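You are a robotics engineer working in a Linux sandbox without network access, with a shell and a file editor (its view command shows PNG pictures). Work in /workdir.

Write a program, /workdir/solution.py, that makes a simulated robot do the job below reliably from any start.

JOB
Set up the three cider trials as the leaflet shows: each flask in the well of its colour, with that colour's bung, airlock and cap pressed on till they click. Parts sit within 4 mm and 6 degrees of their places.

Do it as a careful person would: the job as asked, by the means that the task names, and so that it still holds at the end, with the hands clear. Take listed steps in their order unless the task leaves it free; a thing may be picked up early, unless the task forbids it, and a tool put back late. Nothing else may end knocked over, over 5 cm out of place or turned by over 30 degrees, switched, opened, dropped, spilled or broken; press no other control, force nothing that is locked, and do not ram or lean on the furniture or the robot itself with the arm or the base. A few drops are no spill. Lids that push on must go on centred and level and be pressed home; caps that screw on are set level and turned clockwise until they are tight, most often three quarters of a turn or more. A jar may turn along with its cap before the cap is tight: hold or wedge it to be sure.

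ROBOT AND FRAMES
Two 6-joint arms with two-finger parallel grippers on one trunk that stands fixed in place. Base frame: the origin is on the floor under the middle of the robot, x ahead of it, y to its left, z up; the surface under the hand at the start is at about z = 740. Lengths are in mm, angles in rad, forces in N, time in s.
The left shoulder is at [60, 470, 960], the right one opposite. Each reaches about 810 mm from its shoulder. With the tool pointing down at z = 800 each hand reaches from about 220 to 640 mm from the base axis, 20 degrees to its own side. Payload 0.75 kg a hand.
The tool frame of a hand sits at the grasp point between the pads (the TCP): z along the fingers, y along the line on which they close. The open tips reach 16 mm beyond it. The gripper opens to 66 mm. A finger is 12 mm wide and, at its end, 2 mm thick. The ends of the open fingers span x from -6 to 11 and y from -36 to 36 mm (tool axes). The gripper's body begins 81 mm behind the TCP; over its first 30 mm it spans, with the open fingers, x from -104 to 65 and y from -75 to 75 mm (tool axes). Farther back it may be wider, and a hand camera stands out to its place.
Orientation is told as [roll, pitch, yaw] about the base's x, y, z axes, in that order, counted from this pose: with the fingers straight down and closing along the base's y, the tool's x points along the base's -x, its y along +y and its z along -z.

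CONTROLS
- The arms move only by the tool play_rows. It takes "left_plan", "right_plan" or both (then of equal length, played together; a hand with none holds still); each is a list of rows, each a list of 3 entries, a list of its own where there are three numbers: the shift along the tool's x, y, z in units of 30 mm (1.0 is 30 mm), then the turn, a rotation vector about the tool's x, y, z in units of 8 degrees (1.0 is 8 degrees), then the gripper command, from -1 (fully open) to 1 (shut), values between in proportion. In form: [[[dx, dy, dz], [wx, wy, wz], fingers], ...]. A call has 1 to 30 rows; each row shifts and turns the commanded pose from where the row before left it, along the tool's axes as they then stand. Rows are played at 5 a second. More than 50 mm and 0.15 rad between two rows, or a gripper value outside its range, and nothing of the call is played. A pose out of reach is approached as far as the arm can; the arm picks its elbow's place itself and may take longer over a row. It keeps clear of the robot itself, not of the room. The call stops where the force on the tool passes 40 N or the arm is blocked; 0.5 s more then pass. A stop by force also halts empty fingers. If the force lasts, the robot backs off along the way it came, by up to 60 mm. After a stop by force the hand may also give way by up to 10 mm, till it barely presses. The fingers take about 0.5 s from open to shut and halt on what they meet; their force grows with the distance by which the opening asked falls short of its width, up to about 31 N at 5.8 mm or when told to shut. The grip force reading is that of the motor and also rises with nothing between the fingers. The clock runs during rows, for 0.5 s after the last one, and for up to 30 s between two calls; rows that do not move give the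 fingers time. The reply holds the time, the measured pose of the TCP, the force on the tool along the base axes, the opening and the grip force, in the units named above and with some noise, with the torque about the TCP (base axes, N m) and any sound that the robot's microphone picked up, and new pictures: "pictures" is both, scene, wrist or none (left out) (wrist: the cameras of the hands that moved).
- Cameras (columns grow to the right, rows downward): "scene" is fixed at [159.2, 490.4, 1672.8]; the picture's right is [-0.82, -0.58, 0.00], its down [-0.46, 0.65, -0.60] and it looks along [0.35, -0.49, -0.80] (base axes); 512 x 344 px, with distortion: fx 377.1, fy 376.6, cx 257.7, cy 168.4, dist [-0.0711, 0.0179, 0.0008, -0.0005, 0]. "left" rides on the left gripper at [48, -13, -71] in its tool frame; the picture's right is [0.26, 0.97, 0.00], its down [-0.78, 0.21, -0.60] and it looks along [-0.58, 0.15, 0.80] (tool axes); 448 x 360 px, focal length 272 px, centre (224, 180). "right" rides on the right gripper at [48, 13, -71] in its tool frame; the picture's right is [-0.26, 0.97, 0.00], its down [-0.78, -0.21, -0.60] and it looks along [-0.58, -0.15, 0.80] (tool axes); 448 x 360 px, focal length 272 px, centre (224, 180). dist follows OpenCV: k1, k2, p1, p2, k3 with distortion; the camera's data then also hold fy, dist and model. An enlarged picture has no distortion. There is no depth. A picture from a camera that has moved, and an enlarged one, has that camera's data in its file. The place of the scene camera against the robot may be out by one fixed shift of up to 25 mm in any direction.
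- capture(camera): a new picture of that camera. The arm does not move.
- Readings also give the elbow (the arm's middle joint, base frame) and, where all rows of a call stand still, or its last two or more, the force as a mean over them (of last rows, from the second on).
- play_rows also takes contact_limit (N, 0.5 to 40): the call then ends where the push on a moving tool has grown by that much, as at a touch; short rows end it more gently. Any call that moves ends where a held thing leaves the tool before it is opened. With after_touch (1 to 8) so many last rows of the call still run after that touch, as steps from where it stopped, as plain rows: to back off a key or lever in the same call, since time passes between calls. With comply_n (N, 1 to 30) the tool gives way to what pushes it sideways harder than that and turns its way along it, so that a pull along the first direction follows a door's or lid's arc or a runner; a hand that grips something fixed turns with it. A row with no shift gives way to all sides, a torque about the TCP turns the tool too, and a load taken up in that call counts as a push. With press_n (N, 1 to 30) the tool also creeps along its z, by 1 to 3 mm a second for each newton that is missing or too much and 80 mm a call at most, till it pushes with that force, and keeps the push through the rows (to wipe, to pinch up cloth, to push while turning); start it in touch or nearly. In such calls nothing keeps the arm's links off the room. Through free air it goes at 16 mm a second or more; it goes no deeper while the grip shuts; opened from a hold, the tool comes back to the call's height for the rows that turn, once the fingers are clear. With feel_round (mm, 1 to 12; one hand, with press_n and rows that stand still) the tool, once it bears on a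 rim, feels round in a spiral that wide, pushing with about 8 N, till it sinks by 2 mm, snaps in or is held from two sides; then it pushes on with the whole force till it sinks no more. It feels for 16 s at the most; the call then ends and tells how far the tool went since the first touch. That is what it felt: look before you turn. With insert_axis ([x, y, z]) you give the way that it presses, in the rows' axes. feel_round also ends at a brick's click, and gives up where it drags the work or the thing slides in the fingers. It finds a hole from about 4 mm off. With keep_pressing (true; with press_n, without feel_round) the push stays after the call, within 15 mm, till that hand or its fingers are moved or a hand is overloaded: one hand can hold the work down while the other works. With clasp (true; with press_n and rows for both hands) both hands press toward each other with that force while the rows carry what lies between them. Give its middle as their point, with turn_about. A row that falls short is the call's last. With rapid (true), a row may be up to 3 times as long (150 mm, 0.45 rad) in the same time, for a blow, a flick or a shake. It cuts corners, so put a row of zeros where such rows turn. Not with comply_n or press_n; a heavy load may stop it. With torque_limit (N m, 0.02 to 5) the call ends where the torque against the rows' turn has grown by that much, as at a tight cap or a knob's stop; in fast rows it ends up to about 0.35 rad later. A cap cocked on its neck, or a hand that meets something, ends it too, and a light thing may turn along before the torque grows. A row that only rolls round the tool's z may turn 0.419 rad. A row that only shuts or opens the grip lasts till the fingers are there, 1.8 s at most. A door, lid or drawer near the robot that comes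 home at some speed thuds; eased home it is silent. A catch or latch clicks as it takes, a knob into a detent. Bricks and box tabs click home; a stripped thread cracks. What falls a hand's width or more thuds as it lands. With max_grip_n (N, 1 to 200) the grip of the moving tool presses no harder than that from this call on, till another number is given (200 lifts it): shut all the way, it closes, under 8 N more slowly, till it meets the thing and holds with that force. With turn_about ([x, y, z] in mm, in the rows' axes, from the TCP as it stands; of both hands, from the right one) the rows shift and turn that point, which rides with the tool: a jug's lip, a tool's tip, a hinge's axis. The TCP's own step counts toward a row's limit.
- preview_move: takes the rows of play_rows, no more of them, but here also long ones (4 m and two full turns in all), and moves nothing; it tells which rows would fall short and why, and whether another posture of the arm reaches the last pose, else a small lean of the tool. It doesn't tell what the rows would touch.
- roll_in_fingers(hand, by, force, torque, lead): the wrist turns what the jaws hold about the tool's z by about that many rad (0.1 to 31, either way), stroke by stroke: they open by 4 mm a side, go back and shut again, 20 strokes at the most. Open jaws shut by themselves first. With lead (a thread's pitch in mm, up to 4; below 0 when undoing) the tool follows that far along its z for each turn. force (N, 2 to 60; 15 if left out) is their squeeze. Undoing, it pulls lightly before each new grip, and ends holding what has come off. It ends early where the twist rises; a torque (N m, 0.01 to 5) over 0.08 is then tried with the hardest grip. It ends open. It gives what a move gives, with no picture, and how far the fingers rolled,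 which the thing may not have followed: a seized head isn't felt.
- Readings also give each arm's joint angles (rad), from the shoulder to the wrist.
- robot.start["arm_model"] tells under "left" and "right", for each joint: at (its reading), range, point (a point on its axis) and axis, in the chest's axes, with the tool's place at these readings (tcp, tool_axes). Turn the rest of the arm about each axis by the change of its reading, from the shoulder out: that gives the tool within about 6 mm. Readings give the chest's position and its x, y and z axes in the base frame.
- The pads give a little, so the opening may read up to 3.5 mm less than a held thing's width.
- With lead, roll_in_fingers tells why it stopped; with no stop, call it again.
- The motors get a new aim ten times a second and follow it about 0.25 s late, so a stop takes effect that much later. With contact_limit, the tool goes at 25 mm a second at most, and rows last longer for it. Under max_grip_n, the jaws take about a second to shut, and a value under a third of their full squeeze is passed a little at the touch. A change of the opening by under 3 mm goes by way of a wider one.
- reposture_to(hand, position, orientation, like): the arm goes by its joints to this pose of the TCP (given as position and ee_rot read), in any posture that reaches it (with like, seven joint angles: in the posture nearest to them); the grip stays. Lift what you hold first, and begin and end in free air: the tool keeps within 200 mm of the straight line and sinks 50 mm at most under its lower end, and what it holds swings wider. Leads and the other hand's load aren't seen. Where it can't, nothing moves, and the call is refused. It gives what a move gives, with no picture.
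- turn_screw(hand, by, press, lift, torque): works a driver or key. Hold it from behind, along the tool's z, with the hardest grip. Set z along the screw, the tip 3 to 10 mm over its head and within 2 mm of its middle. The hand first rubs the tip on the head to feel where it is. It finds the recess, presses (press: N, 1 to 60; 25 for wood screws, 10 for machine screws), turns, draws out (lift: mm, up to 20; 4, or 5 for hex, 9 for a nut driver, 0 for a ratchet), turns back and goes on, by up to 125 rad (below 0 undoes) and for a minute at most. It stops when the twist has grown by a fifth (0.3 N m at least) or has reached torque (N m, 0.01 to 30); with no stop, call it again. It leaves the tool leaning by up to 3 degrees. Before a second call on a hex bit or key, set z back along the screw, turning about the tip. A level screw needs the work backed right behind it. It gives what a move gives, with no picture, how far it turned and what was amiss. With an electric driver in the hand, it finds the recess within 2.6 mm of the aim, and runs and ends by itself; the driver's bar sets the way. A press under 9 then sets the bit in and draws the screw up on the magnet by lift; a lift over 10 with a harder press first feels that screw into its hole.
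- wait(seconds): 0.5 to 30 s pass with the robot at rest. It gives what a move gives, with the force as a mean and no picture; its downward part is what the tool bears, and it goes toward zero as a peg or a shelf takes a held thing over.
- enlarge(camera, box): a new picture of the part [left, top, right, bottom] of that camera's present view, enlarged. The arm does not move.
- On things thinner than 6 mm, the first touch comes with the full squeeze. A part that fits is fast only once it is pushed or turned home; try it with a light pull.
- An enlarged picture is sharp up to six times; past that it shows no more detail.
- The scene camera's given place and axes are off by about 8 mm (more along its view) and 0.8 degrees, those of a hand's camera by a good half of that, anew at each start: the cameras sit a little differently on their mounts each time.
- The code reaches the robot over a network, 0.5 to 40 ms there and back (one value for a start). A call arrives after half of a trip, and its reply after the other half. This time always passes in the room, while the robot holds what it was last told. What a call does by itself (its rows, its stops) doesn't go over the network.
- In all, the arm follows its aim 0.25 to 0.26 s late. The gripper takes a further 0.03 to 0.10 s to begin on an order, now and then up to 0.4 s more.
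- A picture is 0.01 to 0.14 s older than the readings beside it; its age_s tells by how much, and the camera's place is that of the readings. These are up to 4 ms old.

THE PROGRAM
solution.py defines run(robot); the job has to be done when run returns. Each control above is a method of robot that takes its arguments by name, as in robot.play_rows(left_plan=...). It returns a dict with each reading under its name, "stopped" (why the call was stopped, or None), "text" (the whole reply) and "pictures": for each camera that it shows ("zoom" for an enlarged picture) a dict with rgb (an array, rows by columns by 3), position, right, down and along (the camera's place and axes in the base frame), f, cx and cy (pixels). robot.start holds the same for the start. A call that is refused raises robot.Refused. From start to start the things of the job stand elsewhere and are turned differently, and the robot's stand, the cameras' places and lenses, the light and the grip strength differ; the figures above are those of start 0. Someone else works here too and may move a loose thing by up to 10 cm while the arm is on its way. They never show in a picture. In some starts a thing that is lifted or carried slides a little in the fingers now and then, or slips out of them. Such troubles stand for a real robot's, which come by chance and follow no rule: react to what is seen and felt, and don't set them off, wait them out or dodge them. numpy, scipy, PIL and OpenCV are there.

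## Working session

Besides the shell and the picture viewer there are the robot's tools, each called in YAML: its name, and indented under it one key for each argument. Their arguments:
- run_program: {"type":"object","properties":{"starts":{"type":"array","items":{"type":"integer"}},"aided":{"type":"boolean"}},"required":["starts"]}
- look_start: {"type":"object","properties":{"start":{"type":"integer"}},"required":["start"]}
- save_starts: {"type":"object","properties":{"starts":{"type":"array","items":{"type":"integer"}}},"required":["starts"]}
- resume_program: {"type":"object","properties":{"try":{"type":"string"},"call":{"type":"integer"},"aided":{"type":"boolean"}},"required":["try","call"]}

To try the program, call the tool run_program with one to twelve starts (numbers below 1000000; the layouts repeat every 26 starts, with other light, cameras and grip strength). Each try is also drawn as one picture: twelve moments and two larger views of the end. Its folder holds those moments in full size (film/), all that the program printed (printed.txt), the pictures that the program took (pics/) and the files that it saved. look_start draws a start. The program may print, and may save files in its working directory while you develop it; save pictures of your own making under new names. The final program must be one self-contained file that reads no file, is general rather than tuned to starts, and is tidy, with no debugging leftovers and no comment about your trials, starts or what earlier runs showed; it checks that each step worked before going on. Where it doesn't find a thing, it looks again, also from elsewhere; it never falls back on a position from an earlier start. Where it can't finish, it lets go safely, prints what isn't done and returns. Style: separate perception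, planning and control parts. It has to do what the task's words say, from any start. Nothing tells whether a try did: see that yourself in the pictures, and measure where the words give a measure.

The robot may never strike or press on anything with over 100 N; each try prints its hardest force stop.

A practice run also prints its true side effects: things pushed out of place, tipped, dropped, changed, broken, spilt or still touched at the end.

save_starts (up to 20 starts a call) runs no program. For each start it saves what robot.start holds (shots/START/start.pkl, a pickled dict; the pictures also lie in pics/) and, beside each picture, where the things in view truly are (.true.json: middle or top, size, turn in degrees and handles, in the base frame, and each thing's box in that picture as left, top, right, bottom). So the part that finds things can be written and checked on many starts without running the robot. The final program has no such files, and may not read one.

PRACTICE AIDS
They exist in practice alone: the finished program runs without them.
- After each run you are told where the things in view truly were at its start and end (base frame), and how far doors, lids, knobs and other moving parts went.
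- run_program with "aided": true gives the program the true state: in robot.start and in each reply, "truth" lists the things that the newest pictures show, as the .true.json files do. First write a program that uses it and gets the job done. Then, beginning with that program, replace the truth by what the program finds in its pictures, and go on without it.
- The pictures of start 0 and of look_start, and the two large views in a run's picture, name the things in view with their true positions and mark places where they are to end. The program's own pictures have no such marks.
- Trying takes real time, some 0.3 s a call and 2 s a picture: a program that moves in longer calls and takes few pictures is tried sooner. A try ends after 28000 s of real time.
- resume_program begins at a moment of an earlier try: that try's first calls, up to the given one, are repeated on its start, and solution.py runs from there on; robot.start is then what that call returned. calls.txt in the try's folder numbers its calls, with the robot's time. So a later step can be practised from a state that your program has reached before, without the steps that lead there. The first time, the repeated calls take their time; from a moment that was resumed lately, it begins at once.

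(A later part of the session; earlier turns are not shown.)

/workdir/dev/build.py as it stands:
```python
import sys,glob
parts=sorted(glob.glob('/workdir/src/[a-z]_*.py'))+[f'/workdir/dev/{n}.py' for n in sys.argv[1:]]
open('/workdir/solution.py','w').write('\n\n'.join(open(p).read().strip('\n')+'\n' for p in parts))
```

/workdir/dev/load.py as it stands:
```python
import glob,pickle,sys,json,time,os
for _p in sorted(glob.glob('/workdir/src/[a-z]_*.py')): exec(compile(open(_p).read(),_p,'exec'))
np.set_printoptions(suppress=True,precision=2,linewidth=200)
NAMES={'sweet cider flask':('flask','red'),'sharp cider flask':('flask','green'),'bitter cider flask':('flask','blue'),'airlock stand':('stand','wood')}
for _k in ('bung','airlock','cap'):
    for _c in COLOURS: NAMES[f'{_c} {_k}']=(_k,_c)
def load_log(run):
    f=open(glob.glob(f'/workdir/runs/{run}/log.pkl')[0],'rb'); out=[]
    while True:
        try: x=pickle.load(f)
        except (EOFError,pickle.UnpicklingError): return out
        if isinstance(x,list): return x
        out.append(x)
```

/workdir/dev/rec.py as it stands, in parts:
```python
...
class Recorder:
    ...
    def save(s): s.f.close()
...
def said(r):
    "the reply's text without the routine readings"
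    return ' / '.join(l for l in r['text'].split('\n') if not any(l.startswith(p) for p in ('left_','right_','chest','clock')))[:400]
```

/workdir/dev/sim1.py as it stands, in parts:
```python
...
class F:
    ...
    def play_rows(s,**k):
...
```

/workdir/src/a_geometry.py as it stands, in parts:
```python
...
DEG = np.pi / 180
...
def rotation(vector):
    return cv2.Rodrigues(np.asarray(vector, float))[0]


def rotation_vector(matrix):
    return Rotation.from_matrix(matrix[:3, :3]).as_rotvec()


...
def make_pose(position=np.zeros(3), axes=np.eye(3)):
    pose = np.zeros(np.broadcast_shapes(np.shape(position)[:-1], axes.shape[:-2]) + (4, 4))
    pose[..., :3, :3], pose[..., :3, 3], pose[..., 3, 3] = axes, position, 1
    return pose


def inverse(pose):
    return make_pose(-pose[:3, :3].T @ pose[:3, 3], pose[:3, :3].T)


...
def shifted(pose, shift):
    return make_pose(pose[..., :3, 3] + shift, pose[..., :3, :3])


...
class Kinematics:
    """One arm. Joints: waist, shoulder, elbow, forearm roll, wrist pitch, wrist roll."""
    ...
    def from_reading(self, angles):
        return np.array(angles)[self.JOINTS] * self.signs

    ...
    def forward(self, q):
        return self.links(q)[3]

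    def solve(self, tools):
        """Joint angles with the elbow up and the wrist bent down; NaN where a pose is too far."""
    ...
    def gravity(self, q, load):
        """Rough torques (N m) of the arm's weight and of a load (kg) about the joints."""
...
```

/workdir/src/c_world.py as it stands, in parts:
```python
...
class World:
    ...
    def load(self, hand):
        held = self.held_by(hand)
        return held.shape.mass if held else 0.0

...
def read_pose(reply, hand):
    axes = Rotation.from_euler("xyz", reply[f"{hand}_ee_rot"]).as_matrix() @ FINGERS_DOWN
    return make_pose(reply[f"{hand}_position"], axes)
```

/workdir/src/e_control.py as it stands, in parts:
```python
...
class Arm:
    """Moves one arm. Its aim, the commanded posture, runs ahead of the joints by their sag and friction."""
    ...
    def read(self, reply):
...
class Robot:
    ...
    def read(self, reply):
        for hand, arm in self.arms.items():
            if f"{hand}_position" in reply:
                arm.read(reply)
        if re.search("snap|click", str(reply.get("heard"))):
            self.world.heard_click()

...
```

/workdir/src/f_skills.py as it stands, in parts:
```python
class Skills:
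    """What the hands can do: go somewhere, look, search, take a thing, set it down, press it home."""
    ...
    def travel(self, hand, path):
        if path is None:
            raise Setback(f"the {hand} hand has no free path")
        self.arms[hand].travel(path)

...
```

```bash
cd /workdir; ls dev; grep -l reposture dev/*.py; cat > dev/tau.py <<'EOF'
exec(open('/workdir/dev/load.py').read())
np.set_printoptions(precision=0,formatter={'float':lambda v:f'{v:5.0f}'})
def jac(k,q):
    T=k.forward(q+1e-5*np.eye(7,6)); J=np.zeros((6,6))
    for j in range(6):
        J[:3,j]=(T[j,:3,3]-T[6,:3,3])/1e-5/1000; J[3:,j]=rotation_vector(T[j]@inverse(T[6]))/1e-5
    return J
if __name__=='__main__':
  run,h,lo,hi=sys.argv[1],sys.argv[2],int(sys.argv[3]),int(sys.argv[4])
  log=load_log(run); st=log[0][2]; k=Kinematics(st['arm_model'][h],np.array(st['chest position'])); q=k.solve(read_pose(st,h)); T=k.forward(q-Arm.OWN_SAG*k.gravity(q,0))
  for i,(name,a,r) in enumerate(log):
    if h+'_position' not in r: continue
    q0=q; q=k.solve(read_pose(r,h))
    if name=='play_rows' and h+'_plan' in a:
        T0=T
        for d,w,g in a[h+'_plan']: T=T@make_pose(np.array(d)*30,rotation(np.array(w)*8*DEG))
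        c0,c=k.solve(T0),k.solve(T)
        tau=-jac(k,q).T@np.r_[r[h+'_force'],r[h+'_moment']]
        if lo<=i<=hi: print(i,len(a[h+'_plan']),'dc',(c-c0)*1e3,'dq',(q-q0)*1e3,'lag',(c-q+Arm.OWN_SAG*k.gravity(q,0))*1e3,'tau',tau*100)
EOF
python dev/tau.py 019_start16 left 1 95 | cut -c1-230
```

```text
a.png
arg.txt
ba0.py
base.py
build.py
cache.pkl
cache.py
cl.py
colstat.py
cover.py
crops.py
e1.py
e2.py
early.py
ed.py
far1.py
far2.py
far3.py
far4.py
fitfinger.py
fitflask.py
fitshape.py
fitshape2.py
fl.py
fl2.py
fl3.py
fr.py
fr2.py
fric.py
fric2.py
fric3.py
fric4.py
full.py
g.png
grip.py
jumps.py
kin0.py
lagan.py
lay.py
layouts.pkl
load.py
m.png
m0.png
m1.png
m2.png
mklay.py
mont.py
montage.py
nud.py
o1.txt
o2.txt
p1.py
p2.py
p3.py
p4.py
p5.py
p6.py
pb.py
pic.py
poses5.pkl
prof.out
quant.py
quant2.py
quant3.py
ramp.png
rec.py
rk.py
s1.py
s2.py
s3.py
sim0.py
sim1.py
src_bak1
src_bak2
st0.pkl
surv.py
sv_007_start0.png
sv_007_start12.png
sv_007_start13.png
sv_007_start16.png
sv_007_start17.png
sv_007_start2.png
sv_007_start20.png
sv_007_start23.png
sv_007_start3.png
sv_007_start5.png
sv_007_start8.png
sv_007_start9.png
t1.py
t2.py
t3.py
t4.py
t5.py
t6.py
t7.py
t8.py
t9.py
tau.py
tau2.py
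top.py
vis0.py
w_007_start0.pkl
w_007_start12.pkl
w_007_start13.pkl
w_007_start16.pkl
w_007_start17.pkl
w_007_start2.pkl
w_007_start20.pkl
w_007_start23.pkl
w_007_start3.pkl
w_007_start5.pkl
w_007_start8.pkl
w_007_start9.pkl
why.py
why2.py
1 1 dc [    0     0     0     0     0     0] dq [   -0    -1     1     1    -3    -1] lag [    0     1    -1    -1     3     1] tau [   62    14    15    24     5    -1]
2 13 dc [ 1038  -669   575     4    85  1036] dq [ 1024  -674   573     4    85  1025] lag [   15    -7     0    -1     3    11] tau [   23    36   102    19    47     4]
5 6 dc [ -445   188  -166    -1   240  -114] dq [ -424   181  -162    -1   240   -99] lag [   -8     4    -7    -2     3    -5] tau [  -35   -13   -83   -25   -35    -1]
7 10 dc [ -750   124    44     1  -515    -8] dq [ -747   126    39    -1  -517   -10] lag [  -11     6    -2     1     6    -3] tau [  -21    -2    23    -8    12     0]
9 9 dc [  115   547  -767     0  -145     9] dq [   97   561  -780    -0  -121    10] lag [    7     2    12     1   -17    -4] tau [  -17   -48  -168   -12  -135    -4]
11 13 dc [  717  -163    15   101   810   418] dq [  721  -156    37   105   791   410] lag [    3    -8   -11    -4     0     4] tau [   14   -56    -2     6    39     2]
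13 14 dc [ -825   320  -370  -136  -269    27] dq [ -817   316  -397  -137  -252    30] lag [   -5     1    17    -0   -16     1] tau [   22   -58  -153     0  -148     3]
15 11 dc [  627    28   -22   -10     7   -10] dq [  614    28    -9    -7    -7   -11] lag [    8     1     4    -3    -2     3] tau [   49     3    95    18   115     7]
29 21 dc [ -159 -1147  1615   471  -511 -1733] dq [ -152 -1144  1607   466  -512 -1736] lag [   -1   -20     8    -5     1     5] tau [    2    -2    58   -16    33    -5]
31 3 dc [ -210   115  -112    -5   -31    35] dq [ -214   108   -98    -2   -32    26] lag [    3   -10    -7    -9     2    14] tau [  -10   -23  -103    24   -50     7]
33 15 dc [   42  -108    96  -746  -171  2004] dq [   39  -106    84  -747  -169  2017] lag [    6   -14     5     2     0     1] tau [   34     6    74    25    33    -1]
54 14 dc [  134  1415 -1500  -167   130   352] dq [  131  1416 -1507  -164   133   348] lag [    5    13     7     4    -1     3] tau [   41    69    58    21    22     0]
57 1 dc [    0     0     0     0     0     0] dq [    0     1     0     2     0     2] lag [    5    12     7     2    -1     1] tau [   17    37     1    12   -18     5]
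58 3 dc [    6    76   -26  -201  -108   125] dq [    5    79   -18  -190  -105   115] lag [    6    10    -0    -7    -5    11] tau [  132     1   -94    13  -123     4]
60 3 dc [    0    45     9   -26   -39    38] dq [    0    41    14   -38   -50    52] lag [    6    14    -6     4     6    -3] tau [   -5   -12   -16    -7   -10     0]
62 4 dc [   -5    26   -15    -4   -11     4] dq [   -0    30   -17     1    -2     0] lag [    1    11    -4    -1    -3     1] tau [   85    16   -80     1  -111    -2]
63 2 dc [   -1     0    -8     4     5    -7] dq [    0     2   -10    -0     2    -1] lag [   -0     9    -2     3     0    -5] tau [   38   -14  -101    -9  -111     1]
64 1 dc [    0     0     0     0     0     0] dq [    0     0     0    -2    -3    -3] lag [   -1     9    -2     5     3    -2] tau [  148   -97  -150    -6  -132    -3]
65 7 dc [   -0  -109    15    28    52   -58] dq [    1   -87    14    27    58   -57] lag [   -2   -14    -1     6    -3    -3] tau [  -90    46   148    10   154     3]
67 17 dc [ -556    57   -25   314  -277  -627] dq [ -552    23   -10   309  -279  -621] lag [   -5    24   -17     5     2    -8] tau [   21     4   -49     4   -56     2]
69 6 dc [   -4    66   -50     5   -16     6] dq [   -2    71   -49     4   -16     2] lag [   -6    19   -18     6     1    -4] tau [   42   -65  -134    -0  -112     0]
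70 2 dc [   -2    28    -3    -4   -12    10] dq [   -1    24   -34     2     2    -1] lag [   -8    23    13     0   -13     6] tau [  -65   416   114    10   -67     1]
71 2 dc [    6   -13   -27     7    16   -11] dq [    0     9   -26    10    13    -7] lag [   -2     1    12    -2   -11     2] tau [   36   -75   -88     2   -66     1]
72 1 dc [    0     0     0     0     0     0] dq [    0     1    -4    -5     4    -1] lag [   -3    -0    16     3   -15     3] tau [    7    40     3    -0   -17    -0]
73 7 dc [   -4   -85   -29    32    87   -46] dq [   -4   -69   -15    35    77   -48] lag [   -2   -15     2    -1    -5     4] tau [    9   -42    14    -2    38    -3]
74 1 dc [    0     0     0     0     0     0] dq [   -0    -1     1     0     0    -0] lag [   -2   -15     1    -1    -5     5] tau [  -15   -98   -18    -8    33     0]
75 27 dc [  636   -49   260   771  -259  2005] dq [  629   -68   238   763  -252  2006] lag [    5     3    23    -1   -11     4] tau [   61   124    91     9    39     9]
78 1 dc [    0     0     0     0     0     0] dq [   -0     1    -1     1     1    -1] lag [    5     2    24    -2   -13     5] tau [    3    36    51     2    29     5]
79 27 dc [  -32    38   -75  -144     1 -2939] dq [  -20    29   -56  -144    -6 -2924] lag [   -6    12     5    -0    -6   -10] tau [  -33   -38   -68    -5   -51    -4]
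81 3 dc [   -1    46    -9    10   -44   -22] dq [   -3    52   -10    19   -37   -34] lag [   -4     6     6   -10   -13     1] tau [  -87    -8  -109    -4   -96     1]
83 3 dc [   -3    35   -22    11   -11   -14] dq [   -2    36   -27     6   -14    -9] lag [   -5     5    10    -5   -10    -3] tau [  -14    89   -31    -5   -55    -2]
84 3 dc [   13    -2   -24   -32    21    41] dq [    2     1   -14   -33    17    37] lag [    7     2    -0    -4    -5     0] tau [   34   -74   -69    10   -35     4]
85 2 dc [    7    -2   -10   -15     9    20] dq [   11    -0   -13   -23     7    27] lag [    3     1     3     3    -3    -7] tau [  -40   -83  -123     6   -81     6]
86 2 dc [  -10    -4    -2    10     9   -15] dq [   -0     2   -13     7    15    -8] lag [   -7    -5    14     7    -9   -15] tau [  -64    -0   -52    -6   -48     0]
87 3 dc [   -5    -8     8     7     0    -9] dq [   -6    -2     9    13    -4   -15] lag [   -6   -10    13     1    -5    -9] tau [   40   -96     9     6    41     0]
88 1 dc [    0     0     0     0     0     0] dq [   -2    -4    -3    -9     1     1] lag [   -3    -6    16    10    -6   -10] tau [   22    56    56     1    33     2]
89 1 dc [    0     0     0     0     0     0] dq [   -0     0     0    16     6   -10] lag [   -3    -7    16    -6   -12    -0] tau [   -5    23    -3    -5    -9    -4]
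90 7 dc [    1   -97    17   -25    71    31] dq [    1   -76     5   -28    72    28] lag [   -3   -27    28    -3   -14     3] tau [   60     3   120     7   116     2]
91 27 dc [   31     0   109   169   -53  2920] dq [   20   -39   126   163   -62  2923] lag [    7    12    10     2    -6    -0] tau [   26   -35   -36    13   -14     6]
94 17 dc [  199  -358   221  -425   374  -737] dq [  202  -330   219  -416   366  -727] lag [    5   -19    12    -4     2   -10] tau [   33    40   172     6   135    -3]
95 16 dc [  193  -315   208  -411   362  -711] dq [  189  -320   207  -406   360  -715] lag [    8   -19    13    -2     2    -7] tau [   -8    -6   120    10   106    -3]
```

```bash
cd /workdir; for f in tau2 quant quant2 quant3 t8 t9; do echo "#### $f"; cat dev/$f.py; done; ls -la --time-style=full-iso dev/t[0-9].py runs | head -60
```

```text
#### tau2
exec(open('/workdir/dev/quant.py').read().split("if __name__")[0])
np.set_printoptions(precision=1,formatter={'float':lambda v:f'{v:6.1f}'})
for run,h,lo,hi in (('013_start4','left',214,228),('013_start4','right',185,214),('013_start14','left',0,999),('013_start14','right',0,999),('013_start1','right',0,999),('013_start1','left',0,999)):
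    log=load_log(run); st=log[0][2]
    k=Kinematics(st['arm_model'][h],np.array(st['chest position'])); P=read_pose(st,h)
    q=k.solve(P); T0=k.forward(q-Arm.OWN_SAG*k.gravity(q,0))
    S=series(log,h,T0,0); n=0
    for a,s in zip(S,S[1:]+S[-1:]):
        op=log[s['i']][2][h+'_opening']
        if lo<=a['i']<=hi and s['grip']>10 and 33.2<op<37 and n<9:
            for x in ([a,s] if a['grip']<10 else [s]):
                n+=1
                print(run,h,x['i'],'dq',(x['q']-x['q0'])[1:5]*1e3,'lag',(x['c']-x['q']+Arm.OWN_SAG*x['g'])[1:5]*1e3,'g/kg',(k.gravity(x['q'],1)-x['g'])[1:5],'g',x['g'][1:3],'F',x['F'],op)
#### quant
exec(open('/workdir/dev/load.py').read())
def eul(R): return Rotation.from_matrix(R@FINGERS_DOWN).as_euler('xyz')
def rot(e): return Rotation.from_euler('xyz',e).as_matrix()@FINGERS_DOWN
def quant(T,mode):
    if mode==0: return T
    if mode==1: return make_pose(T[:3,3],rot(eul(T[:3,:3]).round(2)))
    if mode==2: return make_pose(T[:3,3].round(),rot(eul(T[:3,:3]).round(2)))
def series(log,h,T0,mode,state=False):
    st=log[0][2]; k=Kinematics(st['arm_model'][h],np.array(st['chest position'])); T=T0; out=[]; q=k.solve(read_pose(st,h))
    for i,(name,a,r) in enumerate(log):
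        if h+'_position' not in r: continue
        q0=q; q=k.solve(read_pose(r,h))
        if name=='play_rows' and h+'_plan' in a:
            if r['stopped']: break
            cs=[k.solve(quant(T,mode))]
            for d,w,g in a[h+'_plan']: T=T@make_pose(np.array(d)*30,rotation(np.array(w)*8*DEG)); cs.append(k.solve(quant(T,mode)))
            if state: T=quant(T,mode)
            out.append(dict(i=i,cs=np.array(cs),c=cs[-1],q0=q0,q=q,g=k.gravity(q,0),grip=r[h+'_gripper_force'],t=r['clock'],F=np.array(r[h+'_force']),M=np.array(r[h+'_moment'])))
    return out
if __name__=='__main__':
  for run in ('013_start4','013_start1','013_start7','013_start14'):
    log=load_log(run)
    for h in HANDS:
        P=read_pose(log[0][2],h)
        for name,T0 in (('meas',P),('zero',make_pose(P[:3,3]+[0,0,5],FINGERS_DOWN))):
          for mode,state in ((0,0),(1,0),(1,1)):
            S=[s for s in series(log,h,T0,mode,state) if s['grip']<10]
            res=[]
            for j in (3,4,5):
                d=[(np.clip((b['q']-b['q0'])[j]*200,-1,1)-np.clip((a['q']-a['q0'])[j]*200,-1,1),(b['c']-b['q']-a['c']+a['q'])[j]*1e3,b['g'][j]-a['g'][j]) for a,b in zip(S,S[1:]) if b['i']-a['i']<4]
                d=np.array(d); A=d[:,[0,2]]; co=np.linalg.lstsq(A,d[:,1],rcond=None)[0]; res.append(np.median(np.abs(A@co-d[:,1])))
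            print(run,h,name,mode,state,len(S),np.array(res))
#### quant2
exec(open('/workdir/dev/quant.py').read().split("if __name__")[0])
def ortho(a,b,i,j):
    a=a/norm(a); b=b-a*(a@b); b/=norm(b); M=np.zeros((3,3)); M[:,i]=a; M[:,j]=b; k=3-i-j; M[:,k]=np.cross(M[:,(k+1)%3],M[:,(k+2)%3]); return M
def svd(M): u,_,v=np.linalg.svd(M); return u@v
H={'none':lambda R:R,'eul':lambda R:rot(eul(R).round(2)),
 'quat':lambda R:Rotation.from_quat(Rotation.from_matrix(R).as_quat().round(2)).as_matrix(),
 'zy':lambda R:ortho(R[:,2].round(2),R[:,1].round(2),2,1),'zx':lambda R:ortho(R[:,2].round(2),R[:,0].round(2),2,0),
 'xy':lambda R:ortho(R[:,0].round(2),R[:,1].round(2),0,1),
 'svd':lambda R:svd(R.round(2)),'rv':lambda R:rotation(rotation_vector(R).round(2)),'rv0':lambda R:rotation(rotation_vector(R@FINGERS_DOWN).round(2))@FINGERS_DOWN}
def quant(T,mode): return make_pose(T[:3,3],H[mode](T[:3,:3]))
if __name__=='__main__':
  for run in ('013_start4','013_start14'):
    log=load_log(run)
    for h in HANDS:
        P=read_pose(log[0][2],h)
        for name,T0 in (('meas',P),('zero',make_pose(P[:3,3]+[0,0,5],FINGERS_DOWN))):
          print(run,h,name,end=' ')
          for mode in H:
            S=[s for s in series(log,h,T0,mode) if s['grip']<10]
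            res=[]
            for j in (3,4,5):
                d=[(np.clip((b['q']-b['q0'])[j]*200,-1,1)-np.clip((a['q']-a['q0'])[j]*200,-1,1),(b['c']-b['q']-a['c']+a['q'])[j]*1e3,b['g'][j]-a['g'][j]) for a,b in zip(S,S[1:]) if b['i']-a['i']<4]
                d=np.array(d); A=d[:,[0,2]]; co=np.linalg.lstsq(A,d[:,1],rcond=None)[0]; res.append(np.mean(np.abs(A@co-d[:,1])))
            print(mode,f'{np.mean(res):.1f}',end=' ')
          print()
#### quant3
exec(open('/workdir/dev/load.py').read())
out=pickle.load(open('runs/018_start14/ramp.pkl','rb')); print(out[0][1])
for i,(a,b) in enumerate(zip(out,out[1:])):
    w=rotation_vector(b[1]@inverse(a[1]))*1e3
    if b[0]=='z' and norm(w)>2.5: print(i,'base',w.round(),'tool',(a[1][:3,:3].T@w).round(),'eul',((Rotation.from_matrix(b[1][:3,:3]@FINGERS_DOWN).as_euler('xyz')-Rotation.from_matrix(a[1][:3,:3]@FINGERS_DOWN).as_euler('xyz'))*1e3).round(),((np.array(b[2])-a[2])*1e3).round()[[0,1,3,4,5,6]],(b[1]-a[1])[:3,3].round(1))
print(np.array([(b[1]-a[1])[:3,3] for a,b in zip(out,out[1:]) if b[0]=='p']).T.round(1))
#### t8
exec(open('/workdir/dev/cl.py').read())
for run in CACHE:
    w,pics,truth=cached(run); print(run,[(t.colour[0],w.pose(t)[:2,3].round().astype(int).tolist()) for t in w.known('well')],end='; ')
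w,pics,truth=cached('007_start3'); sheet([pics[i].rgb for i in (5,6,12)],3,'dev/m.png')
#### t9
exec(open('/workdir/dev/load.py').read())
log=load_log('013_start4'); w=World(log[0][2]); last=None; D=[]
for i,(n,k,r) in enumerate(log[:330]):
    if 'left_position' in r: last=r
    if n in('capture','enlarge') and (i>280 or i<30):
        h=k['camera']; d=list(r['pictures'].values())[0]; P=read_pose(last,h); T=P@w.arms[h].nominal_mount
        C=make_pose(d['position'],np.column_stack([d['right'],d['down'],d['along']]))
        nxt=next(x[2] for x in log[i:] if 'left_position' in x[2])
        print(i,n,h,(d['position']-T[:3,3]),P[:3,:3].T@(d['position']-T[:3,3]),rotation_vector(C@inverse(T))/DEG if n=='capture' else '',d.get('age_s'))
print(repr(d['right'].tolist()))
-rw-r--r--  1 agent agent  405 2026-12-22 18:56:42.253734380 +0000 dev/t1.py
-rw-r--r--  1 agent agent  809 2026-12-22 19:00:54.754450480 +0000 dev/t2.py
-rw-r--r--  1 agent agent  848 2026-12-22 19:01:17.570449455 +0000 dev/t3.py
-rw-r--r--  1 agent agent  680 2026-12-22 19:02:10.998447056 +0000 dev/t4.py
-rw-r--r--  1 agent agent  578 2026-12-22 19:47:55.918323784 +0000 dev/t5.py
-rw-r--r--  1 agent agent  466 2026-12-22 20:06:07.646205505 +0000 dev/t6.py
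-rw-r--r--  1 agent agent  336 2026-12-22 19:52:06.882312514 +0000 dev/t7.py
-rw-r--r--  1 agent agent  282 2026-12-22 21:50:50.417883103 +0000 dev/t8.py
-rw-r--r--  1 agent agent  681 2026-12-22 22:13:05.765823134 +0000 dev/t9.py

runs:
total 144
drwxr-xr-x 36 agent agent 4096 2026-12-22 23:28:54.349618862 +0000 .
drwxr-xr-x  8 agent agent 4096 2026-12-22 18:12:00.924107777 +0000 ..
drwxr-xr-x  3 agent agent 4096 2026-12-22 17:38:08.657510580 +0000 002_start1
drwxr-xr-x  4 agent agent 4096 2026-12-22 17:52:39.080159954 +0000 004_start14
drwxr-xr-x  4 agent agent 4096 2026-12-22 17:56:34.980149360 +0000 005_start0
drwxr-xr-x  4 agent agent 4096 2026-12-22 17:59:13.328142249 +0000 006_start0
drwxr-xr-x  4 agent agent 4096 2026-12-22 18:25:15.352072100 +0000 007_start0
drwxr-xr-x  4 agent agent 4096 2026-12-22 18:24:17.092074717 +0000 007_start12
drwxr-xr-x  4 agent agent 4096 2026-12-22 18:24:51.004073194 +0000 007_start13
drwxr-xr-x  4 agent agent 4096 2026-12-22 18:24:20.560074561 +0000 007_start16
drwxr-xr-x  4 agent agent 4096 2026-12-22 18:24:45.208073454 +0000 007_start17
drwxr-xr-x  4 agent agent 4096 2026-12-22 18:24:50.000073239 +0000 007_start2
drwxr-xr-x  4 agent agent 4096 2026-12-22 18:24:14.820074819 +0000 007_start20
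drwxr-xr-x  4 agent agent 4096 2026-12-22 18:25:20.616071864 +0000 007_start23
drwxr-xr-x  4 agent agent 4096 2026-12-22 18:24:17.228074711 +0000 007_start3
drwxr-xr-x  4 agent agent 4096 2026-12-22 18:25:21.064071844 +0000 007_start5
drwxr-xr-x  4 agent agent 4096 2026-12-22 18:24:47.424073355 +0000 007_start8
drwxr-xr-x  4 agent agent 4096 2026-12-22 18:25:18.912071940 +0000 007_start9
drwxr-xr-x  4 agent agent 4096 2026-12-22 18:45:30.140487552 +0000 008_start14
drwxr-xr-x  4 agent agent 4096 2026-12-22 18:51:11.446476676 +0000 009_start14
drwxr-xr-x  4 agent agent 4096 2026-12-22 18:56:07.638463374 +0000 010_start14
drwxr-xr-x  3 agent agent 4096 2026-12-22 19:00:41.070451094 +0000 011_start14
drwxr-xr-x  4 agent agent 4096 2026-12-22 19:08:22.358430378 +0000 012_start14
drwxr-xr-x  4 agent agent 4096 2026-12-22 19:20:11.438398534 +0000 013_start1
drwxr-xr-x  4 agent agent 4096 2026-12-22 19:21:52.134394012 +0000 013_start14
drwxr-xr-x  4 agent agent 4096 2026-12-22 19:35:33.394357130 +0000 013_start4
drwxr-xr-x  4 agent agent 4096 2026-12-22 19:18:56.150401916 +0000 013_start7
drwxr-xr-x  3 agent agent 4096 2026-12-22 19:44:20.754333447 +0000 014_start14
drwxr-xr-x  4 agent agent 4096 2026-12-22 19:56:05.886301781 +0000 015_start14
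drwxr-xr-x  4 agent agent 4096 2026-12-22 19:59:19.562293083 +0000 016_start14
drwxr-xr-x  3 agent agent 4096 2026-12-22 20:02:26.374284693 +0000 017_start14
drwxr-xr-x  3 agent agent 4096 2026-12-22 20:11:03.070261489 +0000 018_start14
drwxr-xr-x  4 agent agent 4096 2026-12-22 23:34:38.033603427 +0000 019_start0
drwxr-xr-x  4 agent agent 4096 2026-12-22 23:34:27.065603920 +0000 019_start16
drwxr-xr-x  4 agent agent 4096 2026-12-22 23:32:16.189609797 +0000 019_start2
drwxr-xr-x  4 agent agent 4096 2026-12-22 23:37:01.685596976 +0000 019_start9
```

```bash
cd /workdir; python dev/quant3.py | cut -c1-700; cat dev/e2.py; cat runs/018_start14/printed.txt | head -20
```

```text
[[  -0.43    0.78    0.45  496.5 ]
 [   0.58    0.63   -0.53    4.4 ]
 [  -0.69    0.03   -0.72 1009.4 ]
 [   0.      0.      0.      1.  ]]
5 base [ 4.  3. -2.] tool [1. 5. 2.] eul [ 0.  5. -2.] [0. 0. 0. 0. 5. 0.] [-0.6  0.8 -0.7]
6 base [-1. -4.  0.] tool [-2. -3.  1.] eul [ 3. -3. -2.] [ 0.  0.  0. -2. -2.  0.] [ 0.4 -0.1  0.4]
13 base [ 5. -4. -7.] tool [0. 1. 9.] eul [  9.   2. -13.] [ 0.  0.  0. -2.  0. -7.] [0.1 0.2 0. ]
20 base [-4. -9. -6.] tool [ 1. -9.  7.] eul [  7.  -9. -11.] [  0.   0.   0.   4.  -9. -10.] [ 0.5 -1.4  1.6]
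23 base [ 9. -6. -0.] tool [-7.  3.  7.] eul [ 14.   4. -10.] [  0.   0.   0. -11.   0.   0.] [ 0.8  1.4 -0.4]
31 base [-0.  1. -7.] tool [ 5. -0.  4.] eul [-1. -0. -6.] [ 0.  0.  0.  7.  0. -9.] [-0.8 -1.1  0.1]
38 base [ 9. -4.  0.] tool [-6.  4.  6.] eul [12.  5. -8.] [ 0.  0.  0. -9.  3. -2.] [ 0.3  1.2 -0.6]
39 base [ 2.  1. -2.] tool [1. 2. 2.] eul [ 0.  2. -2.] [0. 0. 0. 0. 0. 2.] [-0.1  0.2  0. ]
41 base [-0. -1.  3.] tool [-2. -1. -2.] eul [ 1. -1.  2.] [ 0.  0.  0. -1.  0.  0.] [0.1 0.2 0. ]
42 base [ 1.  2. -6.] tool [4. 2. 4.] eul [-1.  2. -5.] [ 0.  0.  0.  7.  2. -7.] [-0.8 -0.3 -0.1]
43 base [-1.  1. -2.] tool [ 3. -0.  1.] eul [-2. -0. -1.] [ 0.  0. -2.  0.  2.  0.] [0.  0.  0.1]
52 base [ 1. -8. -6.] tool [-1. -5.  9.] eul [ 10.  -4. -13.] [ 0.  0.  0. -1. -6. -7.] [ 0.7 -0.2  0.7]
55 base [ 3. -1. -1.] tool [-1.  2.  2.] eul [ 3.  2. -3.] [ 0.  0.  0. -2. -1.  0.] [0.2 0.3 0. ]
63 base [ 6. -2. -5.] tool [0. 3. 7.] eul [ 6.  4. -9.] [ 0.  0.  0.  0.  3. -7.] [-0.2  0.3 -0.3]
[[ 0.1  0.  -0.1  0.   0.   0.1  0.   0.2  0.1  0.6  0.1  0.   0.1  0.1  0.1  0.   0.5  0.1  0.7  0.1  0.1  0.1  0.6 -0.3  0.1  0.2  0.1  0.1  0.   0.1]
 [ 0.   0.  -0.2  0.2  0.1  0.  -0.1  0.1  0.   0.5  0.2  0.   0.   0.   0.1 -0.1  0.6  0.   0.8  0.   0.1  0.   0.3  0.2  0.   0.   0.   0.   0.   0. ]
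 [ 0.2  0.2  0.1 -0.1  0.2  0.1  0.2  0.2  0.2  0.   0.1  0.1  0.1  0.1  0.1  0.4 -0.1  0.1  0.1  0.1  0.1  0.1  0.1 -0.1  0.2  0.1  0.2  0.1  0.2  0.1]]
def run(robot):
    b=Bot(robot)
    try: go(b)
    finally: b.save()
def look(b,h,tgt,R,dist,half,zmin=800):
    tgt=np.array(tgt,float); p=tgt-R@CAMA[h]*dist-R@CAMP[h]; p[2]=max(p[2],zmin)
    b.move(h,[p[0],p[1],max(p[2],880)],R)
    r=b.move(h,p,R,pictures='wrist',extra=2)
    zoom_at(b,h,r['pictures'][h],tgt,half)
def go(b):
    b.move('right',[330,-400,1000],lean(10,0))
    look(b,'left',[520,319,754],lean(-18,30),170,70)
    look(b,'left',[608,412,748],lean(-8,35),170,70)
    look(b,'left',[313,217,756],lean(-56,0,-90),150,110)
    look(b,'left',[313,217,756],lean(-56,10,90),150,110)
    look(b,'left',[531,203,756],lean(-15,30),170,100)
    b.move('left',[380,200,950],lean(-40,0))
    look(b,'right',[560,-334,815],lean(15,45),260,110,zmin=830)
    b.move('right',[330,-400,1000],lean(10,20))
    look(b,'right',[560,-334,850],lean(15,10),160,110,zmin=910)
    # the other hand's outline
    R=lean(60,54); tgt=np.array([400,130,1050.]); p=tgt-R@CAMA['right']*400-R@CAMP['right']
    b.move('right',p,R)
    for roll in (0,45,-45,90):
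        b.move('left',[400,130,950],lean(-20,0,roll))
        b.call('capture',camera='right')
        if roll in (0,90):
            r=b.call('capture',camera='right'); zoom_at(b,'right',r['pictures']['right'],[400,130,1030],110)
    b.move('left',[400,130,950],lean(-20,0,0))
    for g in (-0.5,0,0.5,1,-1):
        b.fingers('left',g,pictures='wrist')
```

```bash
cd /workdir; cat > dev/e3.py <<'EOF'
def run(robot):
    global REC
    REC=robot=Recorder(robot)
    sk=Skills(robot); a=sk.arms['left']; k=a.kinematics
    q=np.array([0,0.8,k.crank+0.45,0,0.6,0]); a.travel([np.array([a.q,(a.q+q)/2+[0,-0.3,0,0,0,0],q])])
    out=[]
    def rec(tag,r): out.append((tag,read_pose(r,'left'),r['left_joint angles'],r['left_force'],r['clock'],said(r)))
    def step(tag,d):
        T=k.forward(a.aim); a.aim=k.solve(shifted(T,np.array(d,float)))
        rec(tag,robot.play_rows(left_plan=[[(T[:3,:3].T@d/30).tolist(),[0,0,0],-1],[[0,0,0],[0,0,0],-1]],pictures='none'))
    try:
        step('go',[-3,0,0]); step('go',[3,0,0])
        for i in range(24): step('x.2',[0.2,0,0])
        for i in range(4): step('0',[0,0,0])
        for i in range(10): step('x-1',[-1,0,0])
        for i in range(24): step('z-.3',[0,0,-0.3])
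        for i in range(12): step('y2',[0,2,0])
        for i in range(8): step('diag',[2,-3,1])  if i<3 else step('diag',[-2,-3,1])
        r=REC.last; p=np.array(r['left_position']); e=r['left_ee_rot']
        for i in range(14):
            rec('rep',robot.reposture_to(hand='left',position=(p+[0.25*i,0,0]).tolist(),orientation=list(e)))
        for i in range(3):
            rec('rep2',robot.reposture_to(hand='left',position=(p+[-10*i,0,-10*i]).tolist(),orientation=list(e)))
        print(p,e)
    finally:
        pickle.dump(out,open('ramp.pkl','wb')); robot.save()
EOF
python dev/build.py rec e3
```

```text
(no output)
```

run_program:
  starts: [14]

```text
start 14: the program ran to its end; ended at 93 s after 102 calls; force stops 0; side effects: none; picture: runs/020_start14/film.png
truly, at the start (base frame, mm): sweet cider flask middle [370.0, -194.0, 805.0], turned -63.0 degrees; sharp cider flask middle [608.0, -291.0, 805.0], turned 54.0 degrees; bitter cider flask middle [446.0, -402.0, 805.0], turned -115.0 degrees; red bung middle [399.0, 273.0, 754.0], turned 152.0 degrees; red airlock middle [438.0, 192.0, 756.0], turned 174.0 degrees; red cap middle [380.0, 343.0, 748.0], turned -33.0 degrees; green bung middle [617.0, 147.0, 754.0], turned 18.0 degrees; green airlock middle [684.0, 305.0, 756.0], turned 170.0 degrees; green cap middle [316.0, -26.0, 748.0], turned 13.0 degrees; blue bung middle [279.0, 275.0, 754.0], turned 22.0 degrees; blue airlock middle [484.0, 331.0, 756.0], turned -179.0 degrees; blue cap middle [386.0, -46.0, 748.0], turned 87.0 degrees; airlock stand middle [595.0, 285.0, 750.0], turned -90.0 degrees
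truly, at the end (base frame, mm): sweet cider flask middle [370.0, -194.0, 805.0], turned -63.0 degrees; sharp cider flask middle [608.0, -291.0, 805.0], turned 54.0 degrees; bitter cider flask middle [446.0, -402.0, 805.0], turned -115.0 degrees; red bung middle [399.0, 273.0, 754.0], turned 152.0 degrees; red airlock middle [438.0, 192.0, 756.0], turned 174.0 degrees; red cap middle [380.0, 343.0, 748.0], turned -33.0 degrees; green bung middle [617.0, 147.0, 754.0], turned 18.0 degrees; green airlock middle [684.0, 305.0, 756.0], turned 170.0 degrees; green cap middle [316.0, -26.0, 748.0], turned 13.0 degrees; blue bung middle [279.0, 275.0, 754.0], turned 22.0 degrees; blue airlock middle [484.0, 331.0, 756.0], turned -179.0 degrees; blue cap middle [386.0, -46.0, 748.0], turned 87.0 degrees; airlock stand middle [595.0, 285.0, 750.0], turned -90.0 degrees
[ 786.7  476.6 1056.9] [0.014, -1.075, -0.005]
```

```bash
cd /workdir; cat > dev/q4.py <<'EOF'
exec(open('/workdir/dev/load.py').read())
np.set_printoptions(precision=1,formatter={'float':lambda v:f'{v:6.1f}'})
run=sys.argv[1]
out=pickle.load(open(f'runs/{run}/ramp.pkl','rb')); st=load_log(run)[0][2]; k=Kinematics(st['arm_model']['left'],np.array(st['chest position']))
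print(k.upper,k.fore,k.hand,k.crank,k.solve(out[0][1])*1e3)
for i,(a,b) in enumerate(zip(out,out[1:])):
    print(i,b[0],((k.from_reading(b[2])-k.from_reading(a[2]))*1e3).round().astype(int),(b[1]-a[1])[:3,3],f'{b[4]-a[4]:.1f}',(b[1][:3,3],b[5][:60]) if 'rep' in b[0] else '')
EOF
python dev/q4.py 020_start14
```

```text
305.84102079348344 299.9734988294799 199.74979349175814 0.1960006402857773 [   0.2  783.3  695.6    0.8  573.7    1.7]
0 go [  0   4 -19   0  12   0] [   1.0   -0.1    5.3] 0.9 
1 x.2 [ 0  2 -7  0  2  0] [   0.4    0.1    0.3] 0.9 
2 x.2 [  2   7 -12   0   7   0] [   0.7    0.1   -0.1] 0.9 
3 x.2 [ 0  3 -4  0  0  0] [   0.5    0.1   -0.6] 0.9 
4 x.2 [ 0  0 -1  0  1  0] [   0.0    0.1    0.1] 0.9 
5 x.2 [ 0  5 -9  0  6  0] [   0.5    0.0    0.3] 0.9 
6 x.2 [ 0  0 -2  0  0  0] [   0.0    0.1    0.1] 1.0 
7 x.2 [ 0  4 -9  0  5  0] [   0.3    0.0    0.6] 0.9 
8 x.2 [ 0  3 -5  0  2  0] [   0.5    0.1   -0.2] 0.9 
9 x.2 [0 0 0 0 0 2] [   0.2    0.0   -0.2] 0.9 
10 x.2 [ 0  0 -2  0  0  0] [   0.0    0.1    0.1] 0.9 
11 x.2 [ 0  6 -7  0  3  0] [   0.5    0.0   -0.1] 0.9 
12 x.2 [ 0  0 -1  0  0  0] [   0.0    0.0    0.1] 0.9 
13 x.2 [0 0 0 0 0 0] [   0.1    0.1    0.1] 0.9 
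14 x.2 [ 0  5 -9 -1  4  0] [   0.8    0.1   -0.7] 1.0 
15 x.2 [0 0 0 0 0 0] [   0.0    0.1    0.2] 0.9 
16 x.2 [0 2 0 0 0 0] [   0.1    0.0    0.0] 0.9 
17 x.2 [ 0  0 -2  0  1  0] [   0.0    0.1    0.1] 0.9 
18 x.2 [ 0  5 -7  0  4  0] [   0.4    0.0   -0.8] 0.9 
19 x.2 [  0   7 -14   0   5   0] [   0.9    0.1    0.5] 0.9 
20 x.2 [ 0  0 -2  0  2  0] [   0.0    0.0    0.1] 0.9 
21 x.2 [0 0 0 0 0 0] [   0.1    0.1    0.1] 0.9 
22 x.2 [0 0 0 0 0 0] [   0.0    0.0    0.1] 1.0 
23 x.2 [  0   5 -12   0   7   0] [   0.5    0.1    0.4] 0.9 
24 x.2 [ 0  0 -2  0  0  0] [   0.1    0.1    0.1] 0.9 
25 0 [ 0  3 -3  0  2  0] [   0.5   -0.3   -0.5] 0.9 
26 0 [1 0 0 0 0 0] [   0.1    0.0    0.1] 0.9 
27 0 [0 0 0 0 0 0] [   0.0    0.0    0.1] 0.9 
28 0 [ 0  0 -2  0  0  0] [   0.1    0.1    0.1] 0.9 
29 x-1 [ 0 -1 11  0 -7  0] [  -0.4    0.2   -1.4] 0.9 
30 x-1 [ 0 -2 17  0 -9  0] [  -0.2   -0.1   -5.3] 0.9 
31 x-1 [ 0 -2 16  0 -5  0] [  -0.4    0.1   -5.0] 1.0 
32 x-1 [ 0 -1  9  0 -6  0] [  -0.3    0.1   -2.7] 0.9 
33 x-1 [ 0 -2  7  0 -3  0] [   0.1    0.0   -1.1] 0.9 
34 x-1 [  0 -12  22   0 -11   0] [  -1.7   -0.1   -0.6] 0.9 
35 x-1 [ 0 -2  0  0  0  0] [  -0.2    0.0    0.9] 0.9 
36 x-1 [  0 -14  25  -2 -10   2] [  -1.9    0.0    1.1] 0.9 
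37 x-1 [ 0 -2  5  0 -4  0] [  -0.2    0.1   -0.4] 0.9 
38 x-1 [  0 -10  17   0  -7   0] [  -1.8   -0.1    0.2] 0.9 
39 z-.3 [ 0 -2  6  0 -3  0] [   0.1    0.0   -0.8] 1.0 
40 z-.3 [0 0 0 0 0 0] [   0.0    0.1    0.2] 0.9 
41 z-.3 [0 0 0 0 0 0] [   0.0    0.0    0.1] 0.9 
42 z-.3 [0 0 0 0 0 0] [  -0.1    0.0    0.2] 0.9 
43 z-.3 [ 0 -2  1  0 -2  0] [  -0.1    0.2    0.3] 0.9 
44 z-.3 [ 0  0  0  0 -2  0] [   0.1    0.0    0.4] 0.9 
45 z-.3 [0 0 0 0 0 0] [  -0.1    0.0    0.0] 0.9 
46 z-.3 [ 0 -3 18  0 -8  0] [  -0.7    0.1   -3.9] 0.9 
47 z-.3 [0 0 0 0 0 0] [  -0.1    0.0    0.2] 0.9 
48 z-.3 [ 0  0  2  0 -4  0] [   0.1    0.0    0.3] 1.0 
49 z-.3 [ 0 -2  0  0  0  0] [  -0.1    0.1   -0.2] 0.9 
50 z-.3 [0 0 0 0 0 0] [   0.0    0.0    0.2] 0.9 
51 z-.3 [0 0 0 0 0 0] [   0.0    0.1    0.1] 0.9 
52 z-.3 [ 0  0  1  0 -3  0] [   0.0   -0.2    0.6] 0.9 
53 z-.3 [ 0 -2  0  0  0  0] [  -0.1    0.0    0.1] 0.9 
54 z-.3 [ 0  0  2  0 -2  0] [   0.0    0.1   -0.1] 0.9 
55 z-.3 [0 0 2 0 0 0] [   0.0    0.0    0.0] 0.9 
56 z-.3 [0 0 0 0 0 0] [  -0.1    0.0    0.1] 1.0 
57 z-.3 [ 0 -2  3  0 -2  0] [   0.2   -0.1   -0.9] 0.9 
58 z-.3 [ 0  0  0  0 -1  0] [  -0.1    0.0    0.1] 0.9 
59 z-.3 [ 0  0  7  0 -4  0] [  -0.2    0.2   -1.7] 0.9 
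60 z-.3 [ 0 -1  4  0 -2  0] [   0.2    0.0   -0.5] 0.9 
61 z-.3 [ 0  0  5  0 -3  0] [  -0.5    0.1   -1.4] 0.9 
62 z-.3 [ 0  0 -2  0  0  0] [   0.0    0.0    0.1] 0.9 
63 y2 [ 0  0  2 -4  0  3] [  -0.1   -0.4    0.2] 0.9 
64 y2 [ 0  0 -2 -5  0  5] [   0.2   -0.6    0.1] 1.0 
65 y2 [ 6  0  0 -7  2  9] [  -0.2    2.8    0.2] 0.9 
66 y2 [ 3 -2  0 -7  0  7] [   0.0    2.0    0.2] 0.9 
67 y2 [ 4  0  2 -7 -2  9] [  -0.1    2.0    0.2] 0.9 
68 y2 [ 3  0 -2 -5  2  5] [  -0.1    2.2    0.2] 0.9 
69 y2 [ 5 -2  2 -5 -2  7] [  -0.1    2.3    0.2] 0.9 
70 y2 [ 4  0  0 -4  2  0] [  -0.2    2.2    0.0] 0.9 
71 y2 [ 2  0  0 -3  0  5] [  -0.2    1.7    0.0] 0.9 
72 y2 [ 5  0  0 -6  1  7] [  -0.1    2.3    0.5] 1.0 
73 y2 [ 3  0  0 -8  0  9] [  -0.1    1.9   -0.1] 0.9 
74 y2 [ 4  0  0 -6  0  5] [   0.0    1.8    0.4] 0.9 
75 diag [  0   2 -16   9  11  -3] [   0.4    1.0    4.3] 0.9 
76 diag [  0   2 -26   9  14  -9] [   0.6    0.4    8.6] 0.9 
77 diag [ -5  19 -40  10  19 -12] [   2.9   -2.3    1.1] 0.9 
78 diag [ -6   0   3   9  -5 -11] [   0.2   -2.8    0.2] 0.9 
79 diag [-7 -2 21  9 -7 -8] [  -0.9   -3.1   -8.4] 0.9 
80 diag [ -3  -9  23   7  -7 -11] [  -1.3   -3.2   -3.7] 0.9 
81 diag [ -5 -14  23   9 -11  -7] [  -2.2   -2.5    0.9] 1.0 
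82 diag [ -7  -8  12  10  -3 -10] [  -1.4   -3.5    1.4] 0.9 
83 rep [ 0 10  5  2  7 -2] [   0.1    0.2  -10.0] 0.7 (array([ 786.8,  476.8, 1046.9]), '')
84 rep [ 0  0  0  0 -2  0] [   0.0    0.0   -0.4] 0.7 (array([ 786.8,  476.8, 1046.5]), '')
85 rep [0 5 0 0 2 0] [   0.2   -0.1   -3.6] 0.8 (array([ 787.0,  476.7, 1042.9]), '')
86 rep [0 0 0 0 0 0] [   0.0    0.0   -0.1] 0.7 (array([ 787.0,  476.7, 1042.8]), '')
87 rep [0 0 0 0 0 0] [   0.1    0.0   -0.2] 0.7 (array([ 787.1,  476.7, 1042.6]), '')
88 rep [ 0  4 -1  0  3  0] [  -0.1    0.1   -1.8] 0.7 (array([ 787.0,  476.8, 1040.8]), '')
89 rep [0 0 0 0 0 0] [   0.1    0.0   -0.1] 0.7 (array([ 787.1,  476.8, 1040.7]), '')
90 rep [0 0 0 0 0 0] [   0.0    0.0    0.0] 0.7 (array([ 787.1,  476.8, 1040.7]), '')
91 rep [ 0  5 -7  0  4  0] [   0.5    0.0   -1.9] 0.7 (array([ 787.6,  476.8, 1038.8]), '')
92 rep [ 0  0 -2  0  1  0] [   0.1    0.0    0.2] 0.7 (array([ 787.7,  476.8, 1039.0]), '')
93 rep [0 0 0 0 0 0] [   0.0    0.0    0.0] 0.8 (array([ 787.7,  476.8, 1039.0]), '')
94 rep [ 0  5 -7  0  2  0] [   0.7   -0.1   -0.4] 0.7 (array([ 788.4,  476.7, 1038.6]), '')
95 rep [0 0 0 0 0 0] [   0.0    0.0    0.1] 0.7 (array([ 788.4,  476.7, 1038.7]), '')
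96 rep [0 0 0 0 0 0] [   0.1    0.0    0.1] 0.7 (array([ 788.5,  476.7, 1038.8]), '')
97 rep2 [ 0 -1 12  0 -9  0] [  -0.1    0.0   -2.8] 0.7 (array([ 788.4,  476.7, 1036.0]), '')
98 rep2 [  0 -44 138   1 -82  -2] [  -9.5    0.0  -20.9] 0.9 (array([ 778.9,  476.7, 1015.1]), '')
99 rep2 [  0 -45 117   0 -68  -2] [ -10.4   -0.3   -9.3] 0.8 (array([ 768.5,  476.4, 1005.8]), '')
```

```bash
cd /workdir; cat > dev/e3.py <<'EOF'
def run(robot):
    global REC
    REC=robot=Recorder(robot)
    sk=Skills(robot); a=sk.arms['left']; k=a.kinematics
    q=np.array([0,0.85,k.crank+0.36,0,0.6,0]); a.travel([np.array([a.q,(a.q+q)/2+[0,-0.3,0,0,0,0],q])])
    out=[]
    def rec(tag,r): out.append((tag,read_pose(r,'left'),r['left_joint angles'],r['left_force'],r['clock'],said(r)))
    def step(tag,*ds):
        T=k.forward(a.aim); a.aim=k.solve(shifted(T,np.sum(ds,axis=0)))
        rec(tag,robot.play_rows(left_plan=[[(T[:3,:3].T@d/30).tolist(),[0,0,0],-1] for d in ds]+[[[0,0,0],[0,0,0],-1]],pictures='none'))
    try:
        for i in range(6): step('same',[-9,0,0],[0,0,0],[6,0,0],[2,0,0],[1,0,0])
        for i in range(30): step('x-.1',[-9.1,0,0],[0,0,0],[6,0,0],[2,0,0],[1,0,0])
        for i in range(20): step('z-.25',[-9,0,-0.25],[0,0,0],[6,0,0],[2,0,0],[1,0,0])
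        for i in range(8): step('xbig',[-9+.25,0,0],[0,0,0],[9,0,0])
    finally:
        pickle.dump(out,open('ramp.pkl','wb')); robot.save()
EOF
python dev/build.py rec e3
```

```text
(no output)
```

run_program:
  starts: [14]

```text
start 14: the program ran to its end; ended at 110 s after 65 calls; force stops 0; side effects: none; picture: runs/021_start14/film.png
truly, at the start (base frame, mm): sweet cider flask middle [370.0, -194.0, 805.0], turned -63.0 degrees; sharp cider flask middle [608.0, -291.0, 805.0], turned 54.0 degrees; bitter cider flask middle [446.0, -402.0, 805.0], turned -115.0 degrees; red bung middle [399.0, 273.0, 754.0], turned 152.0 degrees; red airlock middle [438.0, 192.0, 756.0], turned 174.0 degrees; red cap middle [380.0, 343.0, 748.0], turned -33.0 degrees; green bung middle [617.0, 147.0, 754.0], turned 18.0 degrees; green airlock middle [684.0, 305.0, 756.0], turned 170.0 degrees; green cap middle [316.0, -26.0, 748.0], turned 13.0 degrees; blue bung middle [279.0, 275.0, 754.0], turned 22.0 degrees; blue airlock middle [484.0, 331.0, 756.0], turned -179.0 degrees; blue cap middle [386.0, -46.0, 748.0], turned 87.0 degrees; airlock stand middle [595.0, 285.0, 750.0], turned -90.0 degrees
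truly, at the end (base frame, mm): sweet cider flask middle [370.0, -194.0, 805.0], turned -63.0 degrees; sharp cider flask middle [608.0, -291.0, 805.0], turned 54.0 degrees; bitter cider flask middle [446.0, -402.0, 805.0], turned -115.0 degrees; red bung middle [399.0, 273.0, 754.0], turned 152.0 degrees; red airlock middle [438.0, 192.0, 756.0], turned 174.0 degrees; red cap middle [380.0, 343.0, 748.0], turned -33.0 degrees; green bung middle [617.0, 147.0, 754.0], turned 18.0 degrees; green airlock middle [684.0, 305.0, 756.0], turned 170.0 degrees; green cap middle [316.0, -26.0, 748.0], turned 13.0 degrees; blue bung middle [279.0, 275.0, 754.0], turned 22.0 degrees; blue airlock middle [484.0, 331.0, 756.0], turned -179.0 degrees; blue cap middle [386.0, -46.0, 748.0], turned 87.0 degrees; airlock stand middle [595.0, 285.0, 750.0], turned -90.0 degrees
```

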